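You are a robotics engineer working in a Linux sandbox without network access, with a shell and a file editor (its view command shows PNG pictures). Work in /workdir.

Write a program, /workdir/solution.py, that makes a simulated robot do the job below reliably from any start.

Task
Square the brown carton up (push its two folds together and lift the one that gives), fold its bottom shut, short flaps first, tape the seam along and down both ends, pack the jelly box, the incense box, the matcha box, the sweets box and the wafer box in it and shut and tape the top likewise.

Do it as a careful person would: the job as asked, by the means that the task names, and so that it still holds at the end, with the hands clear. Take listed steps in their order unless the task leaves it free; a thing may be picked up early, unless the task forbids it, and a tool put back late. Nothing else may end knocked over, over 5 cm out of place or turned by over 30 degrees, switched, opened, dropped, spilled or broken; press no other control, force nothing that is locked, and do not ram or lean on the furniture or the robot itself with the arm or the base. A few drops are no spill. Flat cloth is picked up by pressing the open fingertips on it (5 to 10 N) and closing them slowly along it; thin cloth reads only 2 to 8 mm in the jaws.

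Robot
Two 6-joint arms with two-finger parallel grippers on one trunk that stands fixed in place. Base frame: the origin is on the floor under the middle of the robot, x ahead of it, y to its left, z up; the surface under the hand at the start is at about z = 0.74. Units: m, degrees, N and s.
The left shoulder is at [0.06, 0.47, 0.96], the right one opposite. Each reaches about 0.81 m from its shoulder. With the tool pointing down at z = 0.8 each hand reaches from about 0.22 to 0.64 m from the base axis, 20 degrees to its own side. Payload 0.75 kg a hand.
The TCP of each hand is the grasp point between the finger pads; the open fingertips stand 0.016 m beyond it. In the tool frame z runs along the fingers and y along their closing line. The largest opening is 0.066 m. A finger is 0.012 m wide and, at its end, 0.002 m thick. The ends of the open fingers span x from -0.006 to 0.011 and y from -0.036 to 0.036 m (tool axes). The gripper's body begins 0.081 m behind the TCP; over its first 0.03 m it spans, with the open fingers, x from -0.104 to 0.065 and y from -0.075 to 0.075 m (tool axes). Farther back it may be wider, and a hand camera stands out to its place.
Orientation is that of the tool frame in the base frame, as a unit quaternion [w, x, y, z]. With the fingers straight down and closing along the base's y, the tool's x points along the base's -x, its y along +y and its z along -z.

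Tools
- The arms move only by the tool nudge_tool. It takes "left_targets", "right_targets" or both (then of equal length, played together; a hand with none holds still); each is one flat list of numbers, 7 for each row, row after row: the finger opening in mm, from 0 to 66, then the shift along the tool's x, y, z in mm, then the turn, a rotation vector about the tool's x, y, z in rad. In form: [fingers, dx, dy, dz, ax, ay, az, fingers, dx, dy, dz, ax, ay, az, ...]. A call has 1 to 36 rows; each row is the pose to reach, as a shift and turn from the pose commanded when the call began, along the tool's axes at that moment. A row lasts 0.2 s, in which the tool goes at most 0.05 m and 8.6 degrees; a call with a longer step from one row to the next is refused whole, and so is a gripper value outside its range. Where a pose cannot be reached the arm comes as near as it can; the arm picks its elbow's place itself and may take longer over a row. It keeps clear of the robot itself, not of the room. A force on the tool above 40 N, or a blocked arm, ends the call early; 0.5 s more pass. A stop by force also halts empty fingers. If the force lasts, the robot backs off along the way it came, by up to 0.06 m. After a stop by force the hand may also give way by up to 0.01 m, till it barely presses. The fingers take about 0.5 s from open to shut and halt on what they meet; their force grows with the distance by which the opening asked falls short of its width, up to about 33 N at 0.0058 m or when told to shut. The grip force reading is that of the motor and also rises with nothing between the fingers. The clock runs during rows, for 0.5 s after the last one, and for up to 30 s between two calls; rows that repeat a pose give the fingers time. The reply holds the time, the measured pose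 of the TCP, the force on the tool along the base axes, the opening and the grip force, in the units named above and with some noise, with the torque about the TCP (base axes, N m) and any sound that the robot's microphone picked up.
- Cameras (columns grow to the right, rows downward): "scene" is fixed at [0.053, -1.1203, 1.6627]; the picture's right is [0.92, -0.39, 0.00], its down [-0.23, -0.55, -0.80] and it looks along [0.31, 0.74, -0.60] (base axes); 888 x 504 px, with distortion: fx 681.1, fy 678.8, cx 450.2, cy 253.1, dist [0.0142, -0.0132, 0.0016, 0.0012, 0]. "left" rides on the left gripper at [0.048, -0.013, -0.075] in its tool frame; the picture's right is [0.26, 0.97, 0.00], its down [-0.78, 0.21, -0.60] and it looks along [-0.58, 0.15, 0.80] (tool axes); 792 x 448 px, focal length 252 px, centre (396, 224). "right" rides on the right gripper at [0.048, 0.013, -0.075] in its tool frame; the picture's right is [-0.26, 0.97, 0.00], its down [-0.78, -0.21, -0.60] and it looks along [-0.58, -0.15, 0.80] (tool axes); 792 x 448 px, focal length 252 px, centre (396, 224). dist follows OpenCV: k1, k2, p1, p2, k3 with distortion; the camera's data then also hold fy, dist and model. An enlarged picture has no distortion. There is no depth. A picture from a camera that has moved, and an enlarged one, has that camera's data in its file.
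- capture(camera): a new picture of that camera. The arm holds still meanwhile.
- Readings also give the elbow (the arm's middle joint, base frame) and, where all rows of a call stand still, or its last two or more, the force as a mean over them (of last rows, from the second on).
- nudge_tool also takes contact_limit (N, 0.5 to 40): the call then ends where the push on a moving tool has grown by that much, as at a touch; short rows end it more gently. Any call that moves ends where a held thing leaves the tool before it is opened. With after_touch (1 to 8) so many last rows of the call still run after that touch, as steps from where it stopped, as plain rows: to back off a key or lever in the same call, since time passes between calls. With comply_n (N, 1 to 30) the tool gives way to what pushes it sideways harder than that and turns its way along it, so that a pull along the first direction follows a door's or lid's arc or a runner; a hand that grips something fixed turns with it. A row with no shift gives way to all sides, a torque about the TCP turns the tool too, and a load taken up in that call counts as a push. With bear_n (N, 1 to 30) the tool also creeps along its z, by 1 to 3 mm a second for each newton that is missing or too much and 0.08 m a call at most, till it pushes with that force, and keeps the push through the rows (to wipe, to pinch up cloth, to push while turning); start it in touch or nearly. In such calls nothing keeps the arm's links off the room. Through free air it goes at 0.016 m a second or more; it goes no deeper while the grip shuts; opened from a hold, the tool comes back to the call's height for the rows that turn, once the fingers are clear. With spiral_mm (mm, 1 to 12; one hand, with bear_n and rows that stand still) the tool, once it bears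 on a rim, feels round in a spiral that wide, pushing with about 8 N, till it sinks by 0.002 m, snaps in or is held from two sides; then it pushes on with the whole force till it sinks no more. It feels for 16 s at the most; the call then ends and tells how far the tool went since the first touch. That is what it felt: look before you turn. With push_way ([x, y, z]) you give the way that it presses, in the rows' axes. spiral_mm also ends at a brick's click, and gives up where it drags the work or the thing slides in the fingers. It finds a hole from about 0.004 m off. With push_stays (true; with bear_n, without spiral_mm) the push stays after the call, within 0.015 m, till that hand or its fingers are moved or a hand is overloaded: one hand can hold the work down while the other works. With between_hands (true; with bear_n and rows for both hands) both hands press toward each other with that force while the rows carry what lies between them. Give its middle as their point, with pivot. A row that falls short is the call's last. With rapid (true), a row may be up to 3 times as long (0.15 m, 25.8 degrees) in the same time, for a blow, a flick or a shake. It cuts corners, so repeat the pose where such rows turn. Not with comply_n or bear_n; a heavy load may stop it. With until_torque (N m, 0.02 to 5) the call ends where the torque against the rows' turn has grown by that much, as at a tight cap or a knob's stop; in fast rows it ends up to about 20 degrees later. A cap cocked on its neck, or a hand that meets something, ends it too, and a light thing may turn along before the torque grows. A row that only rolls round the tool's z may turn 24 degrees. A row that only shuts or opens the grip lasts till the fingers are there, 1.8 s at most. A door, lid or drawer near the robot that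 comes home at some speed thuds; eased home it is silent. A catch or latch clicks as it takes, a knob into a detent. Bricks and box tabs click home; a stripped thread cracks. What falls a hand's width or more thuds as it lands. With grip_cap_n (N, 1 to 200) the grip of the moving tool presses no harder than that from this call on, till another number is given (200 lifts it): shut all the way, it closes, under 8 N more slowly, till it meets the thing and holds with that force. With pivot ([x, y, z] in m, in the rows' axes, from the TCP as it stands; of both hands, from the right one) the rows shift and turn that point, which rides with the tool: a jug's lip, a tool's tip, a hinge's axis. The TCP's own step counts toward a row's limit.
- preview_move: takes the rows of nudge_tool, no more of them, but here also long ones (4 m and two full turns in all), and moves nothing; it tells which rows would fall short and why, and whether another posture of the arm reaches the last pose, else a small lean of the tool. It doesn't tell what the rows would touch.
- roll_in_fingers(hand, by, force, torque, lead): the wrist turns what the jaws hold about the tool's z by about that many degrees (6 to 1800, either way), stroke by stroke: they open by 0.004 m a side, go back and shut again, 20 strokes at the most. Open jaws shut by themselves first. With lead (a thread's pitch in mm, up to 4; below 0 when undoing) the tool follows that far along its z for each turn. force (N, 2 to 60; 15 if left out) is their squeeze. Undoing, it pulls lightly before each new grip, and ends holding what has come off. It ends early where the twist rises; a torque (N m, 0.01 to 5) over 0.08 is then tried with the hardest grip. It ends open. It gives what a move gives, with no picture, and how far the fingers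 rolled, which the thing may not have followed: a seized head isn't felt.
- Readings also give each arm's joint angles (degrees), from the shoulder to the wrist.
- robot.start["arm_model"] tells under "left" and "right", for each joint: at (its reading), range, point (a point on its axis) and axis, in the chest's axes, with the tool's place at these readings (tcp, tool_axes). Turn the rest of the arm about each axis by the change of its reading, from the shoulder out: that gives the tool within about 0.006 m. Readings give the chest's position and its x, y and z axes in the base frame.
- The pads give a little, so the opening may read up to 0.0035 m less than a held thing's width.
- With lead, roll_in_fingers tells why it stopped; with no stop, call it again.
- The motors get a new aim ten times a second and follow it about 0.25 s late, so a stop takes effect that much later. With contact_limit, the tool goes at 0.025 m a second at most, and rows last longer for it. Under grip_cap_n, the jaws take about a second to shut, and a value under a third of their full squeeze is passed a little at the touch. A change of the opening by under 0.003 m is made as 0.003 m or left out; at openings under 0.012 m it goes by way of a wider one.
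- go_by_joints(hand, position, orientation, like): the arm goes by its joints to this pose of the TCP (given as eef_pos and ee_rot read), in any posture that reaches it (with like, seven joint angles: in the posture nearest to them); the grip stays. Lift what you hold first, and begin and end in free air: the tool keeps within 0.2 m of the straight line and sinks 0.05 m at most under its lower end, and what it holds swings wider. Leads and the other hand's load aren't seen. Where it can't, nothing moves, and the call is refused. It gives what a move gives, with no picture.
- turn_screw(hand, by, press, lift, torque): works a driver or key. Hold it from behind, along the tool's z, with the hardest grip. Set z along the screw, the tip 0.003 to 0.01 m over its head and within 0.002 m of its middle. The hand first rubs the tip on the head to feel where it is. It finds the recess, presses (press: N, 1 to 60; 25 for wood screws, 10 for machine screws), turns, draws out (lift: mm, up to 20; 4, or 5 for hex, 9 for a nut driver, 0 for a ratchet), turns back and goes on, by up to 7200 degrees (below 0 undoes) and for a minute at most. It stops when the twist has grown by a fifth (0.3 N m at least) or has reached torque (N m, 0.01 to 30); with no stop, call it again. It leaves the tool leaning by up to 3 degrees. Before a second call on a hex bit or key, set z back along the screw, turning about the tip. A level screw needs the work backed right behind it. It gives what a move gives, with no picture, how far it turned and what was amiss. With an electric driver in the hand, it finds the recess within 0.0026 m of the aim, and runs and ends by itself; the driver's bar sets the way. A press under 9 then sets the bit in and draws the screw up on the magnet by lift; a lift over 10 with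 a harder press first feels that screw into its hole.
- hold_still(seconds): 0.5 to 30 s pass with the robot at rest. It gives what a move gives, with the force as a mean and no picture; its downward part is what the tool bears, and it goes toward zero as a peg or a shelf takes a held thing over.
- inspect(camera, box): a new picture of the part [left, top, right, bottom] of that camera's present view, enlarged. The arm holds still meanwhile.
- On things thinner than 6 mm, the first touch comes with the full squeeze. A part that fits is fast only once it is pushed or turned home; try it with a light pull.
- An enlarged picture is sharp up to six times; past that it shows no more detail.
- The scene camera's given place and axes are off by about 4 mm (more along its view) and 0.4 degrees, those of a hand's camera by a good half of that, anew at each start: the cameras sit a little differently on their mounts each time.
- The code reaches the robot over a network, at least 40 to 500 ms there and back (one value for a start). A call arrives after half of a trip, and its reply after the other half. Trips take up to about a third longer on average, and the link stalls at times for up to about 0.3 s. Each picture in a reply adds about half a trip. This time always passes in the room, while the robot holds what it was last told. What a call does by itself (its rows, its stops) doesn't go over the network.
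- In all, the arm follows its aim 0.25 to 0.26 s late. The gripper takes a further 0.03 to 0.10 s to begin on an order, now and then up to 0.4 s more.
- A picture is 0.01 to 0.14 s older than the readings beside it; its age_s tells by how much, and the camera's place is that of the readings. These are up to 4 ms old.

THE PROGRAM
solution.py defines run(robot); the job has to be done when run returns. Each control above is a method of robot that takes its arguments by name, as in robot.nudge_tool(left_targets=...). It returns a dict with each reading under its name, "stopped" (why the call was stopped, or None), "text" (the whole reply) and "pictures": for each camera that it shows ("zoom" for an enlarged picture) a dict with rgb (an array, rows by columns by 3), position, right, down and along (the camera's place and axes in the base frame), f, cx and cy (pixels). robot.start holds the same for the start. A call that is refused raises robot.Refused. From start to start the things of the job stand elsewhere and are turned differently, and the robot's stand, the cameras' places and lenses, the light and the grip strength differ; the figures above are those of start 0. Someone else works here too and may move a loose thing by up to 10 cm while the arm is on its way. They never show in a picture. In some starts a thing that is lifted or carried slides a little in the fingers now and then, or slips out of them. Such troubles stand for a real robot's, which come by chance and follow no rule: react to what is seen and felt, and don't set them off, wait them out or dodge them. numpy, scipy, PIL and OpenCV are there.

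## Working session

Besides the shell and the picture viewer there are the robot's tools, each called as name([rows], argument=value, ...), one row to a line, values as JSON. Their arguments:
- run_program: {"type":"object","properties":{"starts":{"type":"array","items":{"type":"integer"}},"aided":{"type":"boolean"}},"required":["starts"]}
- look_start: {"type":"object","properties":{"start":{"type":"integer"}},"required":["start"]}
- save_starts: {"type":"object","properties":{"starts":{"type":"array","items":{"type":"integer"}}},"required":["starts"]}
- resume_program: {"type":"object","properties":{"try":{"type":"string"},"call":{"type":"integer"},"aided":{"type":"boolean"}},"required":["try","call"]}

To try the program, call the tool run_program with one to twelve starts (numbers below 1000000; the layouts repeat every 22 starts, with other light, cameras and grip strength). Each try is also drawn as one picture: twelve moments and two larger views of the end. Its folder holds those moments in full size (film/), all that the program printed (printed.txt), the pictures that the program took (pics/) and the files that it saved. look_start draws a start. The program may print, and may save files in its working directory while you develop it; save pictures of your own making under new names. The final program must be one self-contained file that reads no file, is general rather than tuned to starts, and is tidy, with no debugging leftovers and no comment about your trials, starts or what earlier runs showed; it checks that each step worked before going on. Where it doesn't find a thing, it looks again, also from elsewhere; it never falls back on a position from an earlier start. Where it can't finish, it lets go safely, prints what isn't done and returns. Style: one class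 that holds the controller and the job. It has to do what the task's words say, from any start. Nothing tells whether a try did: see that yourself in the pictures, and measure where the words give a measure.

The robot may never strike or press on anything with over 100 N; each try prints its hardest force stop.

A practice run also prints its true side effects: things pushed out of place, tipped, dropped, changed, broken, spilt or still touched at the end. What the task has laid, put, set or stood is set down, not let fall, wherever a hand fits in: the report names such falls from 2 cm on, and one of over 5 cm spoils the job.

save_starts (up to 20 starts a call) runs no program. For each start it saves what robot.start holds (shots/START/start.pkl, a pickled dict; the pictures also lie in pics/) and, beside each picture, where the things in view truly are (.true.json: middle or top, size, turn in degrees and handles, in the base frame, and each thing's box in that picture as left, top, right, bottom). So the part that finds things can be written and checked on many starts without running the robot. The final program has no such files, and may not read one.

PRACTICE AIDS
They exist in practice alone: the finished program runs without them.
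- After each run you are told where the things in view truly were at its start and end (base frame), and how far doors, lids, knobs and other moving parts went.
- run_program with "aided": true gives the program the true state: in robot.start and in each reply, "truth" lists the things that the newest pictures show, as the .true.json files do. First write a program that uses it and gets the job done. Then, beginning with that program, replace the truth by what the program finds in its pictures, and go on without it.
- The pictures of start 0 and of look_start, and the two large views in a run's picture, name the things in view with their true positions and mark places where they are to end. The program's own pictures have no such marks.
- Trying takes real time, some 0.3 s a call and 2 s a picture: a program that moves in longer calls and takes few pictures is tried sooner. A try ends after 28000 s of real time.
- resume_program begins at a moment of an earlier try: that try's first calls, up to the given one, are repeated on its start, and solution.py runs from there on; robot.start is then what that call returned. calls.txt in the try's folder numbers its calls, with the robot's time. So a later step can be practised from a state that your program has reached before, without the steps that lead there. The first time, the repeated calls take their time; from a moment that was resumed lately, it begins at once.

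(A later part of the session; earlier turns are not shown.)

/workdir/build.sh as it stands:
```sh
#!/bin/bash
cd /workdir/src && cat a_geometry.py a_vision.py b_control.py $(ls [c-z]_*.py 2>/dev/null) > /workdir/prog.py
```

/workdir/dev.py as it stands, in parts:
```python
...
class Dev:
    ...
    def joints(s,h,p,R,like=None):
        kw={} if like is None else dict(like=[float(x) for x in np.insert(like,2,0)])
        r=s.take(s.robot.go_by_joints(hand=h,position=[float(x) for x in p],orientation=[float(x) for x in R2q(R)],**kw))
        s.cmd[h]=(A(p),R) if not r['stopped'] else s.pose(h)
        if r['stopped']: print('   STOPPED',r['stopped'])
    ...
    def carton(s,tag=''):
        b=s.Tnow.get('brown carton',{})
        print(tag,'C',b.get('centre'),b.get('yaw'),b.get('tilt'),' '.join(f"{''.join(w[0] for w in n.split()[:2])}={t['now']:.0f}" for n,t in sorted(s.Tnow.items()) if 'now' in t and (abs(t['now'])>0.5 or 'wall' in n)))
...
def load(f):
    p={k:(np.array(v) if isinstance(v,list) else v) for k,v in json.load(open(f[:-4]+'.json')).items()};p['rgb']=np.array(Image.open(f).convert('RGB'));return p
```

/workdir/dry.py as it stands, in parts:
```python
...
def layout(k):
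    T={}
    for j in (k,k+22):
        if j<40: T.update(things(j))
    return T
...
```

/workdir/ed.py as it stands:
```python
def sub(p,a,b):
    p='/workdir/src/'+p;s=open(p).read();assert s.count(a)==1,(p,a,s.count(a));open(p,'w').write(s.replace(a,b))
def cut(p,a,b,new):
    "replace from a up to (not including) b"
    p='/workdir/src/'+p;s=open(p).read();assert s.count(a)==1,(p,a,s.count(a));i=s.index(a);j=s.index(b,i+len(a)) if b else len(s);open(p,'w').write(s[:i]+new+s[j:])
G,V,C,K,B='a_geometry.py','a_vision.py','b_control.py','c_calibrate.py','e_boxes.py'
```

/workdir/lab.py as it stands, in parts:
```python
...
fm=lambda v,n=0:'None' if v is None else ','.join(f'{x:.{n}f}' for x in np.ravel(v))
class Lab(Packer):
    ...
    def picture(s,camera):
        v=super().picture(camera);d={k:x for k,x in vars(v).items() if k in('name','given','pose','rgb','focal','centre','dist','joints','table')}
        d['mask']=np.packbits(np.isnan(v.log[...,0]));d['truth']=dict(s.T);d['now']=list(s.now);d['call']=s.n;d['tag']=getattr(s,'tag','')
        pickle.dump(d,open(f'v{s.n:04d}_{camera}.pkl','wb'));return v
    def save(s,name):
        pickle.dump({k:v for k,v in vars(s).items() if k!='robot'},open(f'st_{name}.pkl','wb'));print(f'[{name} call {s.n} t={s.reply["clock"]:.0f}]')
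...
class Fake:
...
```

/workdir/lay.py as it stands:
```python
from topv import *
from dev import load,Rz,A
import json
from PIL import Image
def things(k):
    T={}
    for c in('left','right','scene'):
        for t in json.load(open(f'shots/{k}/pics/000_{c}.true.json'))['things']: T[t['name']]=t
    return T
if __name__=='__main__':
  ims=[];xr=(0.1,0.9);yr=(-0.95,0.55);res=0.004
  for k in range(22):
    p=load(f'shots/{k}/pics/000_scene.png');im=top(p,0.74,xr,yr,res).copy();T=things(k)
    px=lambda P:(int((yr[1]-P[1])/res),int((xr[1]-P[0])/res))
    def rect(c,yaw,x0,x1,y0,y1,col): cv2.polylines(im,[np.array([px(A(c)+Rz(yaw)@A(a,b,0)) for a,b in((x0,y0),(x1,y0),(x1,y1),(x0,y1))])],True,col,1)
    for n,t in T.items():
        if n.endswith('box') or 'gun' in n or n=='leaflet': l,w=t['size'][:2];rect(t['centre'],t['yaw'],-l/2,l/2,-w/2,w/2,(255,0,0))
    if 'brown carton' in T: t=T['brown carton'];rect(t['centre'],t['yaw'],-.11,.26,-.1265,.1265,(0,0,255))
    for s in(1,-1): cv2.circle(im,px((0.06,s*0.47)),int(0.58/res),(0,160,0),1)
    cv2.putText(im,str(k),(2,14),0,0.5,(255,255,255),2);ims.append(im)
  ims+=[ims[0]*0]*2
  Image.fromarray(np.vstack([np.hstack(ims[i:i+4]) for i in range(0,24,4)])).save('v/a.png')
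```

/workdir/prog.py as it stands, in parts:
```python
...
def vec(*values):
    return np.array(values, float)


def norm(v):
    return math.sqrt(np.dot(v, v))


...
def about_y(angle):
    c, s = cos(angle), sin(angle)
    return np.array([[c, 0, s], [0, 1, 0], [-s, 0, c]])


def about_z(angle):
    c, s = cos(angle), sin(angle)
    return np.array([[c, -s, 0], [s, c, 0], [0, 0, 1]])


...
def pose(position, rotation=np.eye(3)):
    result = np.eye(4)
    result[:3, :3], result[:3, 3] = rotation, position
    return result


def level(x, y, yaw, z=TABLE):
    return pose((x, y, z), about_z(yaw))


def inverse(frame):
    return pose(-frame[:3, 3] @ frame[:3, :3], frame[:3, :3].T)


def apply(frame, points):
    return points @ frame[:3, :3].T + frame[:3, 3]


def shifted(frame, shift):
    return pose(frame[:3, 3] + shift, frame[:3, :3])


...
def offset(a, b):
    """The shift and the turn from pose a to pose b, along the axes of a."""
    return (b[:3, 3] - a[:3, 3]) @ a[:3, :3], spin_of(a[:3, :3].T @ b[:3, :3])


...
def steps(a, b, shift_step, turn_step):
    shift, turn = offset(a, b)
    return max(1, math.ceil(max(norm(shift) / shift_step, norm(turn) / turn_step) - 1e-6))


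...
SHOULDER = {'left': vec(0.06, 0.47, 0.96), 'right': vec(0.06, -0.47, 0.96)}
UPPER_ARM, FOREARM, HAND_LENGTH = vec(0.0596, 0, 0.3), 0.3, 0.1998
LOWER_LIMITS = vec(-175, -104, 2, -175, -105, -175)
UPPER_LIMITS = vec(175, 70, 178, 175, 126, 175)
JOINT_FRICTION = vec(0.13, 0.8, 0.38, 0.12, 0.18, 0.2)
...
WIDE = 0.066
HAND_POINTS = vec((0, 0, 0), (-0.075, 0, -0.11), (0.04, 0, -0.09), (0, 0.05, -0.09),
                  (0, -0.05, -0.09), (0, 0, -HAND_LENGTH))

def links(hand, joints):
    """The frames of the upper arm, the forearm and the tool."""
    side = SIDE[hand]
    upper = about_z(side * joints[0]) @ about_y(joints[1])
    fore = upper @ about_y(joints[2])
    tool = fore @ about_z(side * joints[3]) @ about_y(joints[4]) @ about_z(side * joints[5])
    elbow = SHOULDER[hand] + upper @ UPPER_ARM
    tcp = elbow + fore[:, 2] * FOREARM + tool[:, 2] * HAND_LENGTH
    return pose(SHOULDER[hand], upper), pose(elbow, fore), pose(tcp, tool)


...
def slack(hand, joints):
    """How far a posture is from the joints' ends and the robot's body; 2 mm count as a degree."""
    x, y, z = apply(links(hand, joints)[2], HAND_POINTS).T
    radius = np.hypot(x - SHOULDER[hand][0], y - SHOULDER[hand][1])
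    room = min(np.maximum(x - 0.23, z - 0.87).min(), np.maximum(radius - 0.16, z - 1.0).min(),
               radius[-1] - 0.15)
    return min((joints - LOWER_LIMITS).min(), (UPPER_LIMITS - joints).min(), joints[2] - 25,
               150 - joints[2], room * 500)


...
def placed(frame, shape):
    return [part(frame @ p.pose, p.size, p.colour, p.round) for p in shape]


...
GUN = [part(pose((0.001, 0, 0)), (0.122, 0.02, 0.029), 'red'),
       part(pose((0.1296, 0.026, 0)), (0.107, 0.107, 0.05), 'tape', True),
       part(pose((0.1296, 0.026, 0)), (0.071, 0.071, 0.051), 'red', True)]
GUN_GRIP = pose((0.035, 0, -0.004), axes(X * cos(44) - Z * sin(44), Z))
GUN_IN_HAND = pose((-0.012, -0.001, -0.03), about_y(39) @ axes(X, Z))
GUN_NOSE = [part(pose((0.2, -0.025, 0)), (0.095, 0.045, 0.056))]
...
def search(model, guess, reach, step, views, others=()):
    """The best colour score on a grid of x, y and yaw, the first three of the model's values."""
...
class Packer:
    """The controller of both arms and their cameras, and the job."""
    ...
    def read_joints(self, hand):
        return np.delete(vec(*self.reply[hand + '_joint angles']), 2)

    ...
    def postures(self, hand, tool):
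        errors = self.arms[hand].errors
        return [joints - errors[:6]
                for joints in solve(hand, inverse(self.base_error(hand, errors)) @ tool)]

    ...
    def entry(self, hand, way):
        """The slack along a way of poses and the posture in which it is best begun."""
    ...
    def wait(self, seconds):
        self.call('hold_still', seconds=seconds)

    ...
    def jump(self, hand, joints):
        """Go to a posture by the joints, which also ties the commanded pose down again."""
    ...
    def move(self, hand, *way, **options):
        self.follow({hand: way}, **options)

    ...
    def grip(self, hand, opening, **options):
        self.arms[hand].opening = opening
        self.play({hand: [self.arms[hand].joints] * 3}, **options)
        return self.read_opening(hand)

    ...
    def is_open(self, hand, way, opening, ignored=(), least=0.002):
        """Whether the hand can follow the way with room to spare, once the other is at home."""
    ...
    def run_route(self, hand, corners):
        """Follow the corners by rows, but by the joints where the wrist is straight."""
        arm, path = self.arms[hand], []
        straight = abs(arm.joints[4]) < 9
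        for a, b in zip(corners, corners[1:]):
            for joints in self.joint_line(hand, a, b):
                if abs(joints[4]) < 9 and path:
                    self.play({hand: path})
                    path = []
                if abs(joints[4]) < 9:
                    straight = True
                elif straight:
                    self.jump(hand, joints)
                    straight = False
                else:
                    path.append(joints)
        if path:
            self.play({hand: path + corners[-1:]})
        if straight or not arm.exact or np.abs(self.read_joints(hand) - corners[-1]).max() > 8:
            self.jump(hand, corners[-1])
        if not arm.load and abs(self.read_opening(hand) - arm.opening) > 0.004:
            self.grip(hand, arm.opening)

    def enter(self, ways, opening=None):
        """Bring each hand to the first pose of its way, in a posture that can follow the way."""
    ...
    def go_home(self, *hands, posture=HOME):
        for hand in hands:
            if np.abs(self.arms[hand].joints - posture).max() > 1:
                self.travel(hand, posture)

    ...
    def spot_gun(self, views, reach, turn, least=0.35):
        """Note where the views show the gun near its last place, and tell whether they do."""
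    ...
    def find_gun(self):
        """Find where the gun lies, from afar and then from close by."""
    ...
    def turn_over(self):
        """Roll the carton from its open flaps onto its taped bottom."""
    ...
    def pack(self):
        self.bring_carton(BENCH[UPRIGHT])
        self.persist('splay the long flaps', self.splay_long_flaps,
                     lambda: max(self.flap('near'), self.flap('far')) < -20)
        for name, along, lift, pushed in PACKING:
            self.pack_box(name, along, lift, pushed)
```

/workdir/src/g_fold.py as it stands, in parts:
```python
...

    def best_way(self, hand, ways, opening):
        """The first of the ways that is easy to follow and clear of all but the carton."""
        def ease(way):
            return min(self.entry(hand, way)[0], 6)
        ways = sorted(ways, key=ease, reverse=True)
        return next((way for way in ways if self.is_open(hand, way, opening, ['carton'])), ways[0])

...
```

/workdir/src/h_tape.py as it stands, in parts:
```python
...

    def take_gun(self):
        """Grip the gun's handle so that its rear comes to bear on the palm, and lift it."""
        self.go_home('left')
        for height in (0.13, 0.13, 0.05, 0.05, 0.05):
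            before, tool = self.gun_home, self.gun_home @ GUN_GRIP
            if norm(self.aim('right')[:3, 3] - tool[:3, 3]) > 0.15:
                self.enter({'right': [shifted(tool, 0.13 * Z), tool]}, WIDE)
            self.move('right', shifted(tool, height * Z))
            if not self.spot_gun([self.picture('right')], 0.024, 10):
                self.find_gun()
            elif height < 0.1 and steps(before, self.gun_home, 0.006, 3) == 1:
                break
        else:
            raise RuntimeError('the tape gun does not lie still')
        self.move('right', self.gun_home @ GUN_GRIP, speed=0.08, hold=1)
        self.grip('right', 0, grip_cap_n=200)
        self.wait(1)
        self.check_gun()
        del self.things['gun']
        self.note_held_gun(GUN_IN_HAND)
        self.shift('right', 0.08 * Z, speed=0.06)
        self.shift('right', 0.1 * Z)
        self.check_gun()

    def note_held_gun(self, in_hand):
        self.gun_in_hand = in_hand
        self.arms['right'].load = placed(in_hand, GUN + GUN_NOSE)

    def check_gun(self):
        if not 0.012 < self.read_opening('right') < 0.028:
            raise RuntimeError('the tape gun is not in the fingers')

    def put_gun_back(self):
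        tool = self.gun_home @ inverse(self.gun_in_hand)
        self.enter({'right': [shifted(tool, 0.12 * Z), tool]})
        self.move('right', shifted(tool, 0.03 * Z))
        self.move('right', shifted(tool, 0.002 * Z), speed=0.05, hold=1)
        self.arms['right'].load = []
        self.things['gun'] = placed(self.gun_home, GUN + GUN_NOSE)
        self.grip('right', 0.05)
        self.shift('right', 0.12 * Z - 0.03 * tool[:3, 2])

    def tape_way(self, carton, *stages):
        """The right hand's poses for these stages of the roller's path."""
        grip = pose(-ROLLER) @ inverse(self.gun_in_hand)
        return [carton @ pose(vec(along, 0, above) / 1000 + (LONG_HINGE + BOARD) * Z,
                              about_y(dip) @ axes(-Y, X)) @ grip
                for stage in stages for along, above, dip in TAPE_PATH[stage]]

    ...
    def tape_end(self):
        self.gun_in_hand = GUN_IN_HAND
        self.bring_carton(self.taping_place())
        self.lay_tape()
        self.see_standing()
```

resume_program(try="070_start0", call=217, aided=true)

```text
start 0: the program ran to its end; ended at 821 s after 87 calls; force stops 0; side effects: none; picture: runs/072_start0/film.png
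truly, at the start (base frame, m): brown carton middle [0.373, -0.259, 0.742], turned -17.0 degrees; jelly box middle [0.39, 0.201, 0.756], turned -97.0 degrees; brown carton inside top [0.36, -0.301, 0.818], turned -17.0 degrees; incense box middle [0.49, 0.07, 0.754], turned -10.0 degrees; matcha box middle [0.4, -0.028, 0.759], turned 94.0 degrees; sweets box middle [0.314, 0.076, 0.756], turned -152.0 degrees; wafer box middle [0.543, 0.2, 0.758], turned -148.0 degrees; brown carton front bottom flap middle [0.347, -0.344, 0.742], turned to 0.0 degrees (shut 90.0, open 0.0); brown carton left bottom flap middle [0.315, -0.33, 0.748], turned to 0.0 degrees (shut 90.0, open 0.0); brown carton back bottom flap middle [0.491, -0.386, 0.751], turned to 0.0 degrees (shut 90.0, open 0.0); brown carton left wall middle [0.339, -0.249, 0.748], turned to 2.0 degrees (shut 90.0, open 0.0); brown carton back wall middle [0.516, -0.301, 0.751], turned to 178.0 degrees (shut 90.0, open 0.0); brown carton right bottom flap middle [0.526, -0.393, 0.744], turned to -0.0 degrees (shut 90.0, open 0.0); red tape gun middle [0.445, -0.561, 0.769], turned 0.0 degrees; brown carton left top flap middle [0.363, -0.167, 0.748], turned to 0.0 degrees (shut 90.0, open 0.0); brown carton front top flap middle [0.398, -0.173, 0.742], turned to 0.0 degrees (shut 90.0, open 0.0)
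truly, at the end (base frame, m): brown carton middle [0.437, -0.083, 0.866], turned 141.0 degrees; jelly box middle [0.367, 0.215, 0.756], turned -89.0 degrees; brown carton inside top [0.389, -0.143, 0.911], turned 141.0 degrees; incense box middle [0.505, 0.208, 0.754], turned 90.0 degrees; matcha box middle [0.437, 0.204, 0.759], turned -90.0 degrees; sweets box middle [0.301, 0.208, 0.756], turned -90.0 degrees; wafer box middle [0.573, 0.207, 0.758], turned -90.0 degrees; brown carton back bottom flap middle [0.355, -0.175, 0.94], turned to 52.4 degrees (shut 90.0, open 0.0); brown carton right bottom flap middle [0.328, -0.096, 0.914], turned to 88.8 degrees (shut 90.0, open 0.0); brown carton back wall middle [0.336, -0.199, 0.866], turned to 92.6 degrees (shut 90.0, open 0.0); brown carton front bottom flap middle [0.418, -0.106, 0.941], turned to 51.4 degrees (shut 90.0, open 0.0); brown carton left bottom flap middle [0.445, -0.186, 0.914], turned to 88.7 degrees (shut 90.0, open 0.0); brown carton right wall middle [0.299, -0.071, 0.866], turned to 87.4 degrees (shut 90.0, open 0.0); brown carton left wall middle [0.474, -0.211, 0.866], turned to 87.4 degrees (shut 90.0, open 0.0); brown carton back top flap middle [0.336, -0.199, 0.778], turned to -0.6 degrees (shut 90.0, open 0.0); brown carton right top flap middle [0.299, -0.071, 0.782], turned to 0.0 degrees (shut 90.0, open 0.0)
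truly, parts that move: brown carton front bottom flap turns from 90 (shut) to 0 (open) degrees: 0 at the start, 0 to 90.3 on the way, 51.4 at the end; brown carton left bottom flap turns from 90 (shut) to 0 (open) degrees: 0 at the start, 0 to 131.7 on the way, 88.7 at the end; brown carton back bottom flap turns from 90 (shut) to 0 (open) degrees: 0 at the start, -0.7 to 90.6 on the way, 52.4 at the end; brown carton left wall turns from 90 (shut) to 0 (open) degrees: 2 at the start, 2 to 92 on the way, 87.4 at the end; brown carton back wall turns from 90 (shut) to 0 (open) degrees: 178 at the start, 88 to 178 on the way, 92.6 at the end; brown carton right bottom flap turns from 90 (shut) to 0 (open) degrees: -0 at the start, -0 to 131.3 on the way, 88.8 at the end; brown carton left top flap turns from 90 (shut) to 0 (open) degrees: 0 at the start, 0 to 0 on the way, 0 at the end; brown carton front top flap turns from 90 (shut) to 0 (open) degrees: 0 at the start, 0 to 4.1 on the way, 0.7 at the end
#235 true 390,-69,-61,76,-1,0,0,0 err -2,2,0,0,2,-2,-1,1
#247 true 360,-43,-89,91,-1,0,0,0 err -2,2,0,0,2,0,-1,0
#259 true 360,-45,-89,89,-1,78,0,77 err -1,1,0,0,1,1,-0,1
#273 wedge_short_flaps mid 361,-44,866 yaw 91.2 -v tilt 0 w 89 lb=94 rb=92
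#285 true 356,-46,-98,91,53,88,52,88 err -2,3,1,1,-0,-1,0,2
[shut call 285 t=768]
#301 true 386,-141,-39,87,52,89,51,89 err -1,0,-0,-0,1,3,1,2
#304 take_gun RAISED the way from [ 0.388 -0.576  0.895] is out of reach for the right hand
FAILED the way from [ 0.388 -0.576  0.895] is out of reach for the right hand
```

```bash
cd /workdir
python - <<'E'
from ed import *
sub(G,"150 - joints[2], room * 500)","172 - joints[2], room * 500)")
E
./build.sh; cat > t.py <<'E'
from lab import *
from dry import layout
ok,bad=pickle.load(open('v/probe.pkl','rb'));print(sum(slack('right',q)>0 for q in bad),np.mean([slack('right',q)<0 for q in ok]),max(q[2] for q in ok))
s=Packer(Fake(0))
for k in range(22):
    g=layout(k).get('red tape gun')
    if not g: print(k,'none');continue
    H=level(*g['handles'][0][:2],g['yaw'],.769);T=H@GUN_GRIP;P=H@inverse(GUN_IN_HAND)
    e=[s.entry('right',[shifted(t,.13*Z),t]) for t in(T,P)]
    print(k,fm(H[:2,3]*1000),g['yaw'],[fm(x[0]) for x in e],fm(min(s.postures('right',T),key=lambda q:abs(q[3]))),end=' | ' if k%2==0 else '\n')
E
python t.py
```

```text
1 0.04447241451646738 155.67446140430096
0 352,-579 0.0 ['13', '8'] -31,26,149,-34,-42,-176 | 1 none
2 none
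3 328,-741 6.0 ['1', '-1'] -60,32,125,-90,-41,-148
4 none
5 none
6 none
7 none
8 none
9 389,-629 4.0 ['25', '17'] -37,29,136,-54,-36,-163
10 none
11 none
12 none
13 none
14 none
15 523,-572 -7.0 ['5', '8'] -14,36,116,-16,-18,-169
16 none
17 none
18 none
19 415,-525 5.0 ['14', '18'] -15,28,140,-25,-35,-173
20 none
21 none
```

```bash
cd /workdir && cat > t.py <<'E'
from lab import *
s=Packer(Fake(0))
for k in range(22):
    s0=pickle.load(open(f'shots/{k}/start.pkl','rb'));sh=s0['pictures']['scene']
    s.robot=Fake(k);s.reply=s.robot.start;s.tints['scene']=np.zeros((0,2));v=s.picture('scene')
    sc,g=search(lying_gun,vec(.42,-.62,0),(.2,.25,30),(.012,.012,6),[v]);H=level(*g,.769)
    T=H@GUN_GRIP;P=H@inverse(GUN_IN_HAND);e=[s.entry('right',[shifted(t,.13*Z),t]) for t in(T,P)]
    print(k,f'{sc:.1f}',fm(g*(1000,1000,1)),*[fm(x[0]) for x in e],end=' | ' if k%3<2 else '\n')
print()
for y in(-.52,-.58,-.64,-.7,-.76):
    print(y,*[' '.join(f"{min(s.entry('right',[shifted(t,.13*Z),t])[0] for t in(level(x,y,w,.769)@GUN_GRIP,level(x,y,w,.769)@inverse(GUN_IN_HAND))):3.0f}" for w in(-20,0,20))+' |' for x in(.3,.33,.37,.42,.47,.52,.57)])
E
python t.py
```

```text
0 0.6 360,-584,0 17 8 | 1 0.1 420,-740,30 29 26 | 2 0.2 276,-812,24 -1 -1
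3 0.6 324,-728,6 -1 -1 | 4 0.3 420,-644,12 33 34 | 5 0.2 408,-596,24 38 32
6 0.5 396,-548,12 25 22 | 7 0.2 480,-752,30 23 21 | 8 0.1 396,-536,0 12 13
9 0.1 420,-668,30 34 31 | 10 0.1 540,-536,6 13 15 | 11 0.1 312,-656,-6 -1 -1
12 0.6 408,-620,18 36 30 | 13 0.2 516,-584,6 18 21 | 14 0.5 444,-512,-12 6 5
15 0.2 528,-584,-6 7 10 | 16 0.1 408,-680,18 36 30 | 17 0.4 336,-692,6 5 2
18 0.2 516,-656,12 29 28 | 19 0.3 408,-536,6 17 23 | 20 0.4 360,-620,-6 17 8
21 0.5 420,-608,12 30 34 | 
-0.52  -1  -1  -1 |  -1  -1   2 |  11   8  12 |  13   8  27 |  13   7  25 |  13   6  24 |  13   5  22 |
-0.58  -1  -1  -1 |  -1  -1   2 |  -1   8  12 |  -1  17  33 |   4  14  31 |   6  12  29 |   7  11  26 |
-0.64  -1  -1  -1 |   2  -1   2 |  10   8  12 |   5  24  34 |   0  21  31 |  -1  18  27 |  -1  16  23 |
-0.7  -1  -1  -1 |   2  -1   2 |  11   8  12 |  12  29  31 |   9  26  28 |   6  23  24 |   4  21  19 |
-0.76  -1  -1  -1 |   2  -1   2 |  11   8  12 |  17  30  27 |  14  27  23 |  11  23  19 |   8  18  13 |
```

```bash
cd /workdir && cat > solution.py <<'E'
import sys;sys.path.insert(0,'/workdir')
from lab import *
import re
def run(robot):
    s=Lab(robot)
    for y in(-.5,-.55,-.6,-.65,-.7,-.76):
        o=[]
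        for w in(-15,0,15):
            P=[level(x,y,w,.769)@inverse(GUN_IN_HAND) for x in np.arange(.4,.245,-.01)]
            q=min(s.postures('right',shifted(P[0],.1*Z)),key=lambda q:abs(q[3]));s.jump('right',q);T0=s.arms['right'].command;rows=[]
            for T in P: sh,tu=offset(T0,T);rows+=[66.,*map(float,sh*1000),*map(float,np.radians(tu))]
            t=robot.preview_move(right_targets=rows)['text'];m=re.search(r'rows? (\d+)',t)
            o.append(f"{400-10*(int(m.group(1))-1)} {'body' if 'body' in t else t[30:90]}" if m else 'all')
        print(y,o)
E
```

```text
(no output)
```

run_program(starts=[0], aided=true)

```text
start 0: the program crashed; ended at 44 s after 29 calls; force stops 0; side effects: none; picture: runs/073_start0/film.png
truly, at the start (base frame, m): brown carton middle [0.373, -0.259, 0.742], turned -17.0 degrees; jelly box middle [0.39, 0.201, 0.756], turned -97.0 degrees; brown carton inside top [0.36, -0.301, 0.818], turned -17.0 degrees; incense box middle [0.49, 0.07, 0.754], turned -10.0 degrees; matcha box middle [0.4, -0.028, 0.759], turned 94.0 degrees; sweets box middle [0.314, 0.076, 0.756], turned -152.0 degrees; wafer box middle [0.543, 0.2, 0.758], turned -148.0 degrees; brown carton front bottom flap middle [0.347, -0.344, 0.742], turned to 0.0 degrees (shut 90.0, open 0.0); brown carton left bottom flap middle [0.315, -0.33, 0.748], turned to 0.0 degrees (shut 90.0, open 0.0); brown carton back bottom flap middle [0.491, -0.386, 0.751], turned to 0.0 degrees (shut 90.0, open 0.0); brown carton left wall middle [0.339, -0.249, 0.748], turned to 2.0 degrees (shut 90.0, open 0.0); brown carton back wall middle [0.516, -0.301, 0.751], turned to 178.0 degrees (shut 90.0, open 0.0); brown carton right bottom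 flap middle [0.526, -0.393, 0.744], turned to -0.0 degrees (shut 90.0, open 0.0); red tape gun middle [0.445, -0.561, 0.769], turned 0.0 degrees; brown carton left top flap middle [0.363, -0.167, 0.748], turned to 0.0 degrees (shut 90.0, open 0.0); brown carton front top flap middle [0.398, -0.173, 0.742], turned to 0.0 degrees (shut 90.0, open 0.0)
truly, at the end (base frame, m): brown carton middle [0.373, -0.259, 0.742], turned -17.0 degrees; jelly box middle [0.39, 0.201, 0.756], turned -97.0 degrees; brown carton inside top [0.36, -0.301, 0.818], turned -17.0 degrees; incense box middle [0.49, 0.07, 0.754], turned -10.0 degrees; matcha box middle [0.4, -0.028, 0.759], turned 94.0 degrees; sweets box middle [0.314, 0.076, 0.756], turned -152.0 degrees; wafer box middle [0.543, 0.2, 0.758], turned -148.0 degrees; red tape gun middle [0.445, -0.561, 0.769], turned 0.0 degrees; brown carton back bottom flap middle [0.491, -0.386, 0.751], turned to 0.0 degrees (shut 90.0, open 0.0); brown carton right bottom flap middle [0.526, -0.393, 0.744], turned to -0.0 degrees (shut 90.0, open 0.0); brown carton left top flap middle [0.363, -0.167, 0.748], turned to 0.0 degrees (shut 90.0, open 0.0); brown carton front bottom flap middle [0.347, -0.344, 0.742], turned to 0.0 degrees (shut 90.0, open 0.0); brown carton front top flap middle [0.398, -0.173, 0.742], turned to 0.0 degrees (shut 90.0, open 0.0); brown carton left bottom flap middle [0.315, -0.33, 0.748], turned to 0.0 degrees (shut 90.0, open 0.0); brown carton left wall middle [0.339, -0.249, 0.748], turned to 2.0 degrees (shut 90.0, open 0.0); brown carton back wall middle [0.516, -0.301, 0.751], turned to 178.0 degrees (shut 90.0, open 0.0)
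truly, parts that move: brown carton front bottom flap turns from 90 (shut) to 0 (open) degrees: 0 at the start, 0 to 0 on the way, 0 at the end; brown carton left bottom flap turns from 90 (shut) to 0 (open) degrees: 0 at the start, 0 to 0 on the way, 0 at the end; brown carton back bottom flap turns from 90 (shut) to 0 (open) degrees: 0 at the start, 0 to 0 on the way, 0 at the end; brown carton left wall turns from 90 (shut) to 0 (open) degrees: 2 at the start, 2 to 2 on the way, 2 at the end; brown carton back wall turns from 90 (shut) to 0 (open) degrees: 178 at the start, 178 to 178 on the way, 178 at the end; brown carton right bottom flap turns from 90 (shut) to 0 (open) degrees: -0 at the start, -0 to -0 on the way, -0 at the end; brown carton left top flap turns from 90 (shut) to 0 (open) degrees: 0 at the start, 0 to 0 on the way, 0 at the end; brown carton front top flap turns from 90 (shut) to 0 (open) degrees: 0 at the start, 0 to 0 on the way, 0 at the end
-0.5 ['400 ow 1, 2, 3, 4, 5, 6, 7, 8, 9, 10, 11, 12, 13, 14, 15, 16 (ro', '400 ow 1, 2, 3, 4, 5, 6, 7, 8, 9, 10, 11, 12, 13, 14, 15, 16 (ro', '400 ow 1, 2, 3, 4, 5, 6, 7, 8, 9, 10, 11, 12, 13, 14, 15, 16 (ro']
-0.55 ['400 ow 1, 2, 3, 4, 5, 6, 7, 8, 9, 10, 11, 12, 13, 14, 15, 16 (ro', '400 ow 1, 2, 3, 4, 5, 6, 7, 8, 9, 10, 11, 12, 13, 14, 15, 16 (ro', '370 ow 4, 5, 6, 7, 8, 9, 10, 11, 12, 13, 14, 15, 16 (row 4: join']
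-0.6 ['400 ow 1, 2, 3, 4, 5, 6, 7, 8, 9, 10, 11, 12, 13, 14, 15, 16 (ro', '370 ow 4, 5, 6, 7, 8, 9, 10, 11, 12, 13, 14, 15, 16 (row 4: join', '320 ow 9, 10, 11, 12, 13, 14, 15, 16 (row 9: joint 6 at its end ']
-0.65 ['360 ow 5, 6, 7, 8, 9, 10, 11, 12, 13, 14, 15, 16 (row 5: joint 6', '310 ow 10, 11, 12, 13, 14, 15, 16 (row 10: joint 6 at its end (1', '250 body']
Traceback (most recent call last):
  File "/workdir/prog.py", line 667, in call
    reply = getattr(self.robot, control)(**arguments)
Refused: it found no way there; nothing moved

The above exception was the direct cause of the following exception:

Traceback (most recent call last):
  File "solution.py", line 10, in run
    q=min(s.postures('right',shifted(P[0],.1*Z)),key=lambda q:abs(q[3]));s.jump('right',q);T0=s.arms['right'].command;rows=[]
                                                                         ~~~~~~^^^^^^^^^^^
  File "/workdir/prog.py", line 693, in jump
    reply = self.call('go_by_joints', hand=hand, position=command[:3, 3].tolist(),
  File "/workdir/lab.py", line 20, in call
    s.n+=1;r=super().call(control,**a);s.note(r)
             ~~~~~~~~~~~~^^^^^^^^^^^^^
  File "/workdir/prog.py", line 669, in call
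    raise RuntimeError(f'{control} was refused: {refusal}') from refusal
RuntimeError: go_by_joints was refused: it found no way there; nothing moved
```

```bash
cd /workdir && cat > t.py <<'E'
from lab import *
ok,bad=pickle.load(open('v/probe.pkl','rb'))
HP=np.array([(x,k*y,z) for x,y,z in((0,.036,.016),(-.104,.026,-.095),(-.104,.026,-.13),(.022,.075,-.078),(-.022,.075,-.11),(.065,.027,-.08),(-.035,.035,-.22),(.035,.035,-.22)) for k in(1,-1)])
def room(P,x0,z0,r0,z1):
    r=np.linalg.norm((P-SHOULDER['right'])[:,:2],axis=1)
    return min(np.maximum(P[:,0]-x0,P[:,2]-z0).min(),np.maximum(r-r0,P[:,2]-z1).min())
PO=[apply(links('right',q)[2],HP) for q in ok[::3]];PB=[apply(links('right',q)[2],HP) for q in bad];res=[]
for a in itertools.product((.165,.175,.185),(.838,.845),(.1,.12),(.93,1.0)):
    b=np.array([room(P,*a) for P in PB]);o=np.array([room(P,*a) for P in PO])
    res.append((int((b>0).sum()),int((o<0).sum()),*a,round(float(b.max()),4)))
for r in sorted(res,key=lambda r:r[0]*8+r[1])[:8]: print(r)
E
python t.py
```

```text
(4, 17, 0.185, 0.838, 0.12, 0.93, 0.0178)
(4, 25, 0.185, 0.838, 0.12, 1.0, 0.0178)
(3, 33, 0.185, 0.845, 0.12, 0.93, 0.0164)
(3, 41, 0.185, 0.845, 0.12, 1.0, 0.0164)
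(7, 19, 0.185, 0.838, 0.1, 1.0, 0.0178)
(8, 14, 0.185, 0.838, 0.1, 0.93, 0.0178)
(6, 36, 0.185, 0.845, 0.1, 1.0, 0.0164)
(7, 31, 0.185, 0.845, 0.1, 0.93, 0.0167)
```

```bash
cd /workdir && python - <<'E'
from ed import *
F='f_square.py';H='g_fold.py';T='h_tape.py'
cut(G,"HAND_POINTS = ","\n\ndef links",'''HAND_POINTS = np.array([(x, side * y, z) for side in (1, -1) for x, y, z in (
    (0, 36, 16), (-104, 26, -95), (-104, 26, -130), (22, 75, -78), (-22, 75, -110), (65, 27, -80),
    (-35, 35, -220), (35, 35, -220))]) / 1000
''')
cut(G,"    room = min(np.maximum(x - 0.23","    return min((joints","""    room = min(np.maximum(x - 0.18, z - 0.842).min(), np.maximum(radius - 0.12, z - 1.0).min(),
               radius[-4:].mean() - 0.13)
""")
sub(G,"vec(-175, -104, 2, -175, -105, -175)","vec(-175, -104, 2, -178, -105, -178)")
sub(G,"vec(175, 70, 178, 175, 126, 175)","vec(175, 70, 178, 178, 126, 178)")
sub(C,"""        if straight or not arm.exact or np.abs(self.read_joints(hand) - corners[-1]).max() > 8:
            self.jump(hand, corners[-1])
""","""        if straight or np.abs(self.read_joints(hand) - corners[-1]).max() > 8:
            self.jump(hand, corners[-1])
        elif not arm.exact:
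            with contextlib.suppress(RuntimeError):
                self.jump(hand, corners[-1])
""")
sub(H,"""    def best_way(self, hand, ways, opening):
        \"\"\"The first of the ways that is easy to follow and clear of all but the carton.\"\"\"""","""    def best_way(self, hand, ways, opening, target='carton'):
        \"\"\"The first of the ways that is easy to follow and clear of all but its target.\"\"\"""")
sub(H,"self.is_open(hand, way, opening, ['carton'])), ways[0])","self.is_open(hand, way, opening, [target])), ways[0])")
cut(T,"    def take_gun(self):","    def note_held_gun",'''    def gun_way(self, grip):
        """The way down to the lying gun, a little askew where the wrist needs it."""
        ways = []
        for roll, flatter in itertools.product((0, 4, -4, 8, -8), (0, 10, 20)):
            tool = self.gun_home @ grip @ pose((0, 0, 0), about_z(roll))
            ways.append([shifted(tool, height * Z) @ pose((0, 0, 0), about_y(flatter * height / 0.13))
                         for height in (0.13, 0.05, 0)])
        return self.best_way('right', ways, WIDE, 'gun')

    def take_gun(self):
        """Grip the gun's handle so that its rear comes to bear on the palm, and lift it."""
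        self.go_home('left')
        for _ in range(4):
            way, planned = self.gun_way(GUN_GRIP), self.gun_home
            self.enter({'right': way}, WIDE)
            for station in way[1:]:
                if not self.spot_gun([self.picture('right')], 0.024, 10):
                    self.find_gun()
                    break
                if steps(planned, self.gun_home, 0.008, 3) > 1:
                    break
                self.move('right', self.gun_home @ inverse(planned) @ station, speed=0.08, hold=1)
            else:
                break
        else:
            raise RuntimeError('the tape gun does not lie still')
        self.grip('right', 0, grip_cap_n=200)
        self.wait(1)
        self.check_gun()
        del self.things['gun']
        self.note_held_gun(GUN_IN_HAND)
        self.move('right', *way[1::-1], speed=0.06)
        self.check_gun()

''')
cut(T,"    def put_gun_back(self):","    def tape_way",'''    def put_gun_back(self):
        way = self.gun_way(inverse(self.gun_in_hand))
        self.enter({'right': way})
        self.move('right', way[1])
        self.move('right', shifted(way[2], 0.002 * Z), speed=0.05, hold=1)
        self.arms['right'].load = []
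        self.things['gun'] = placed(self.gun_home, GUN + GUN_NOSE)
        self.grip('right', 0.05)
        self.move('right', *way[1::-1])

''')
E
./build.sh; cat > t.py <<'E'
from lab import *
s=Packer(Fake(0))
for y in(-.52,-.58,-.64,-.7,-.76):
    o=[]
    for x in(.315,.33,.37,.42,.47,.52,.57):
        for w in(-20,-10,0,20):
            s.gun_home=level(x,y,w,.769);o.append(f"{min(s.entry('right',s.gun_way(g))[0] for g in(GUN_GRIP,inverse(GUN_IN_HAND))):2.0f}")
        o.append('|')
    print(y,*o)
E
python t.py
cat > solution.py <<'E'
import sys;sys.path.insert(0,'/workdir')
from lab import *
def run(robot):
    s=Lab(robot,'072:shut');s.cheat=1
    try:
        s.tape_end();s.save('taped');s.turn_over();s.save('over');s.pack();s.save('packed')
    except (RuntimeError,TimeoutError) as e: print('FAILED',e)
E
```

```text
-0.52 -1 -1 -1  0 | -1 -1 -1  6 | 13  6 11 14 | 13  6  9 27 | 13  8  7 25 | 13  9  6 24 | 13 10  7 22 |
-0.58  0 -1 -1  1 |  5  4  6  7 |  6 11 14 14 |  7  8 17 33 |  7  8 14 31 |  6  6 12 29 |  7  7 11 26 |
-0.64  1 -1 -1  1 |  7  6  7  7 | 10 14 14 14 |  8 15 24 34 |  7 12 21 31 |  0 10 18 27 |  4  8 16 23 |
-0.7  1 -1 -1  1 |  7  6  7  7 | 14 14 14 14 | 12 21 29 31 |  9 18 26 28 |  6 15 23 24 |  6 13 21 19 |
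-0.76  1 -1 -1  1 |  7  6  7  7 | 14 14 14 14 | 17 26 30 27 | 14 22 27 23 | 11 19 23 19 |  8 17 18 13 |
```

resume_program(try="072_start0", call=285, aided=true)

```text
start 0: the program ran to its end; ended at 935 s after 49 calls; force stops 0; side effects: none; picture: runs/074_start0/film.png
truly, at the start (base frame, m): brown carton middle [0.373, -0.259, 0.742], turned -17.0 degrees; jelly box middle [0.39, 0.201, 0.756], turned -97.0 degrees; brown carton inside top [0.36, -0.301, 0.818], turned -17.0 degrees; incense box middle [0.49, 0.07, 0.754], turned -10.0 degrees; matcha box middle [0.4, -0.028, 0.759], turned 94.0 degrees; sweets box middle [0.314, 0.076, 0.756], turned -152.0 degrees; wafer box middle [0.543, 0.2, 0.758], turned -148.0 degrees; brown carton front bottom flap middle [0.347, -0.344, 0.742], turned to 0.0 degrees (shut 90.0, open 0.0); brown carton left bottom flap middle [0.315, -0.33, 0.748], turned to 0.0 degrees (shut 90.0, open 0.0); brown carton back bottom flap middle [0.491, -0.386, 0.751], turned to 0.0 degrees (shut 90.0, open 0.0); brown carton left wall middle [0.339, -0.249, 0.748], turned to 2.0 degrees (shut 90.0, open 0.0); brown carton back wall middle [0.516, -0.301, 0.751], turned to 178.0 degrees (shut 90.0, open 0.0); brown carton right bottom flap middle [0.526, -0.393, 0.744], turned to -0.0 degrees (shut 90.0, open 0.0); red tape gun middle [0.445, -0.561, 0.769], turned 0.0 degrees; brown carton left top flap middle [0.363, -0.167, 0.748], turned to 0.0 degrees (shut 90.0, open 0.0); brown carton front top flap middle [0.398, -0.173, 0.742], turned to 0.0 degrees (shut 90.0, open 0.0)
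truly, at the end (base frame, m): brown carton middle [0.433, -0.073, 0.866], turned 144.0 degrees; jelly box middle [0.367, 0.215, 0.756], turned -89.0 degrees; brown carton inside top [0.388, -0.135, 0.911], turned 144.0 degrees; incense box middle [0.505, 0.208, 0.754], turned 90.0 degrees; matcha box middle [0.437, 0.204, 0.759], turned -90.0 degrees; sweets box middle [0.301, 0.208, 0.756], turned -90.0 degrees; wafer box middle [0.573, 0.207, 0.758], turned -90.0 degrees; red tape gun middle [0.451, -0.564, 0.769], turned 1.0 degrees; brown carton front bottom flap middle [0.41, -0.104, 0.918], turned to 88.3 degrees (shut 90.0, open 0.0); brown carton right bottom flap middle [0.325, -0.09, 0.913], turned to 89.6 degrees (shut 90.0, open 0.0); brown carton back bottom flap middle [0.36, -0.162, 0.919], turned to 87.9 degrees (shut 90.0, open 0.0); brown carton right wall middle [0.295, -0.066, 0.866], turned to 87.7 degrees (shut 90.0, open 0.0); brown carton left bottom flap middle [0.445, -0.176, 0.913], turned to 89.6 degrees (shut 90.0, open 0.0); brown carton back wall middle [0.337, -0.193, 0.866], turned to 92.3 degrees (shut 90.0, open 0.0); brown carton left wall middle [0.475, -0.2, 0.866], turned to 87.7 degrees (shut 90.0, open 0.0); brown carton right top flap middle [0.295, -0.066, 0.782], turned to 0.0 degrees (shut 90.0, open 0.0)
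truly, parts that move: brown carton front bottom flap turns from 90 (shut) to 0 (open) degrees: 0 at the start, 0 to 90.3 on the way, 88.3 at the end; brown carton left bottom flap turns from 90 (shut) to 0 (open) degrees: 0 at the start, 0 to 131.7 on the way, 89.6 at the end; brown carton back bottom flap turns from 90 (shut) to 0 (open) degrees: 0 at the start, -0.7 to 90.6 on the way, 87.9 at the end; brown carton left wall turns from 90 (shut) to 0 (open) degrees: 2 at the start, 2 to 92 on the way, 87.7 at the end; brown carton back wall turns from 90 (shut) to 0 (open) degrees: 178 at the start, 88 to 178 on the way, 92.3 at the end; brown carton right bottom flap turns from 90 (shut) to 0 (open) degrees: -0 at the start, -0 to 131.3 on the way, 89.6 at the end; brown carton left top flap turns from 90 (shut) to 0 (open) degrees: 0 at the start, 0 to 0 on the way, 0 at the end; brown carton front top flap turns from 90 (shut) to 0 (open) degrees: 0 at the start, -1.3 to 4.1 on the way, 0.6 at the end
#301 true 387,-142,-39,87,52,89,51,89 err -3,2,0,1,1,1,-1,-1
#313 take_gun H -19,1,-32 th 37.8 a -0.2 o 21.7
#317 see_held_gun H -16,-2,-32 th 37.6 a 0.5 o 21.7
   !328 heard: snap
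   !334 right hand out of reach, approached as far as the arm can: row 1 (row 1: the arm can't take that pose from this posture; short by 0.0 m and 3.0 degrees)
     q -34,29,150,146,53,-1 F0,0,1
FAILED a move was cut short: out of reach
```

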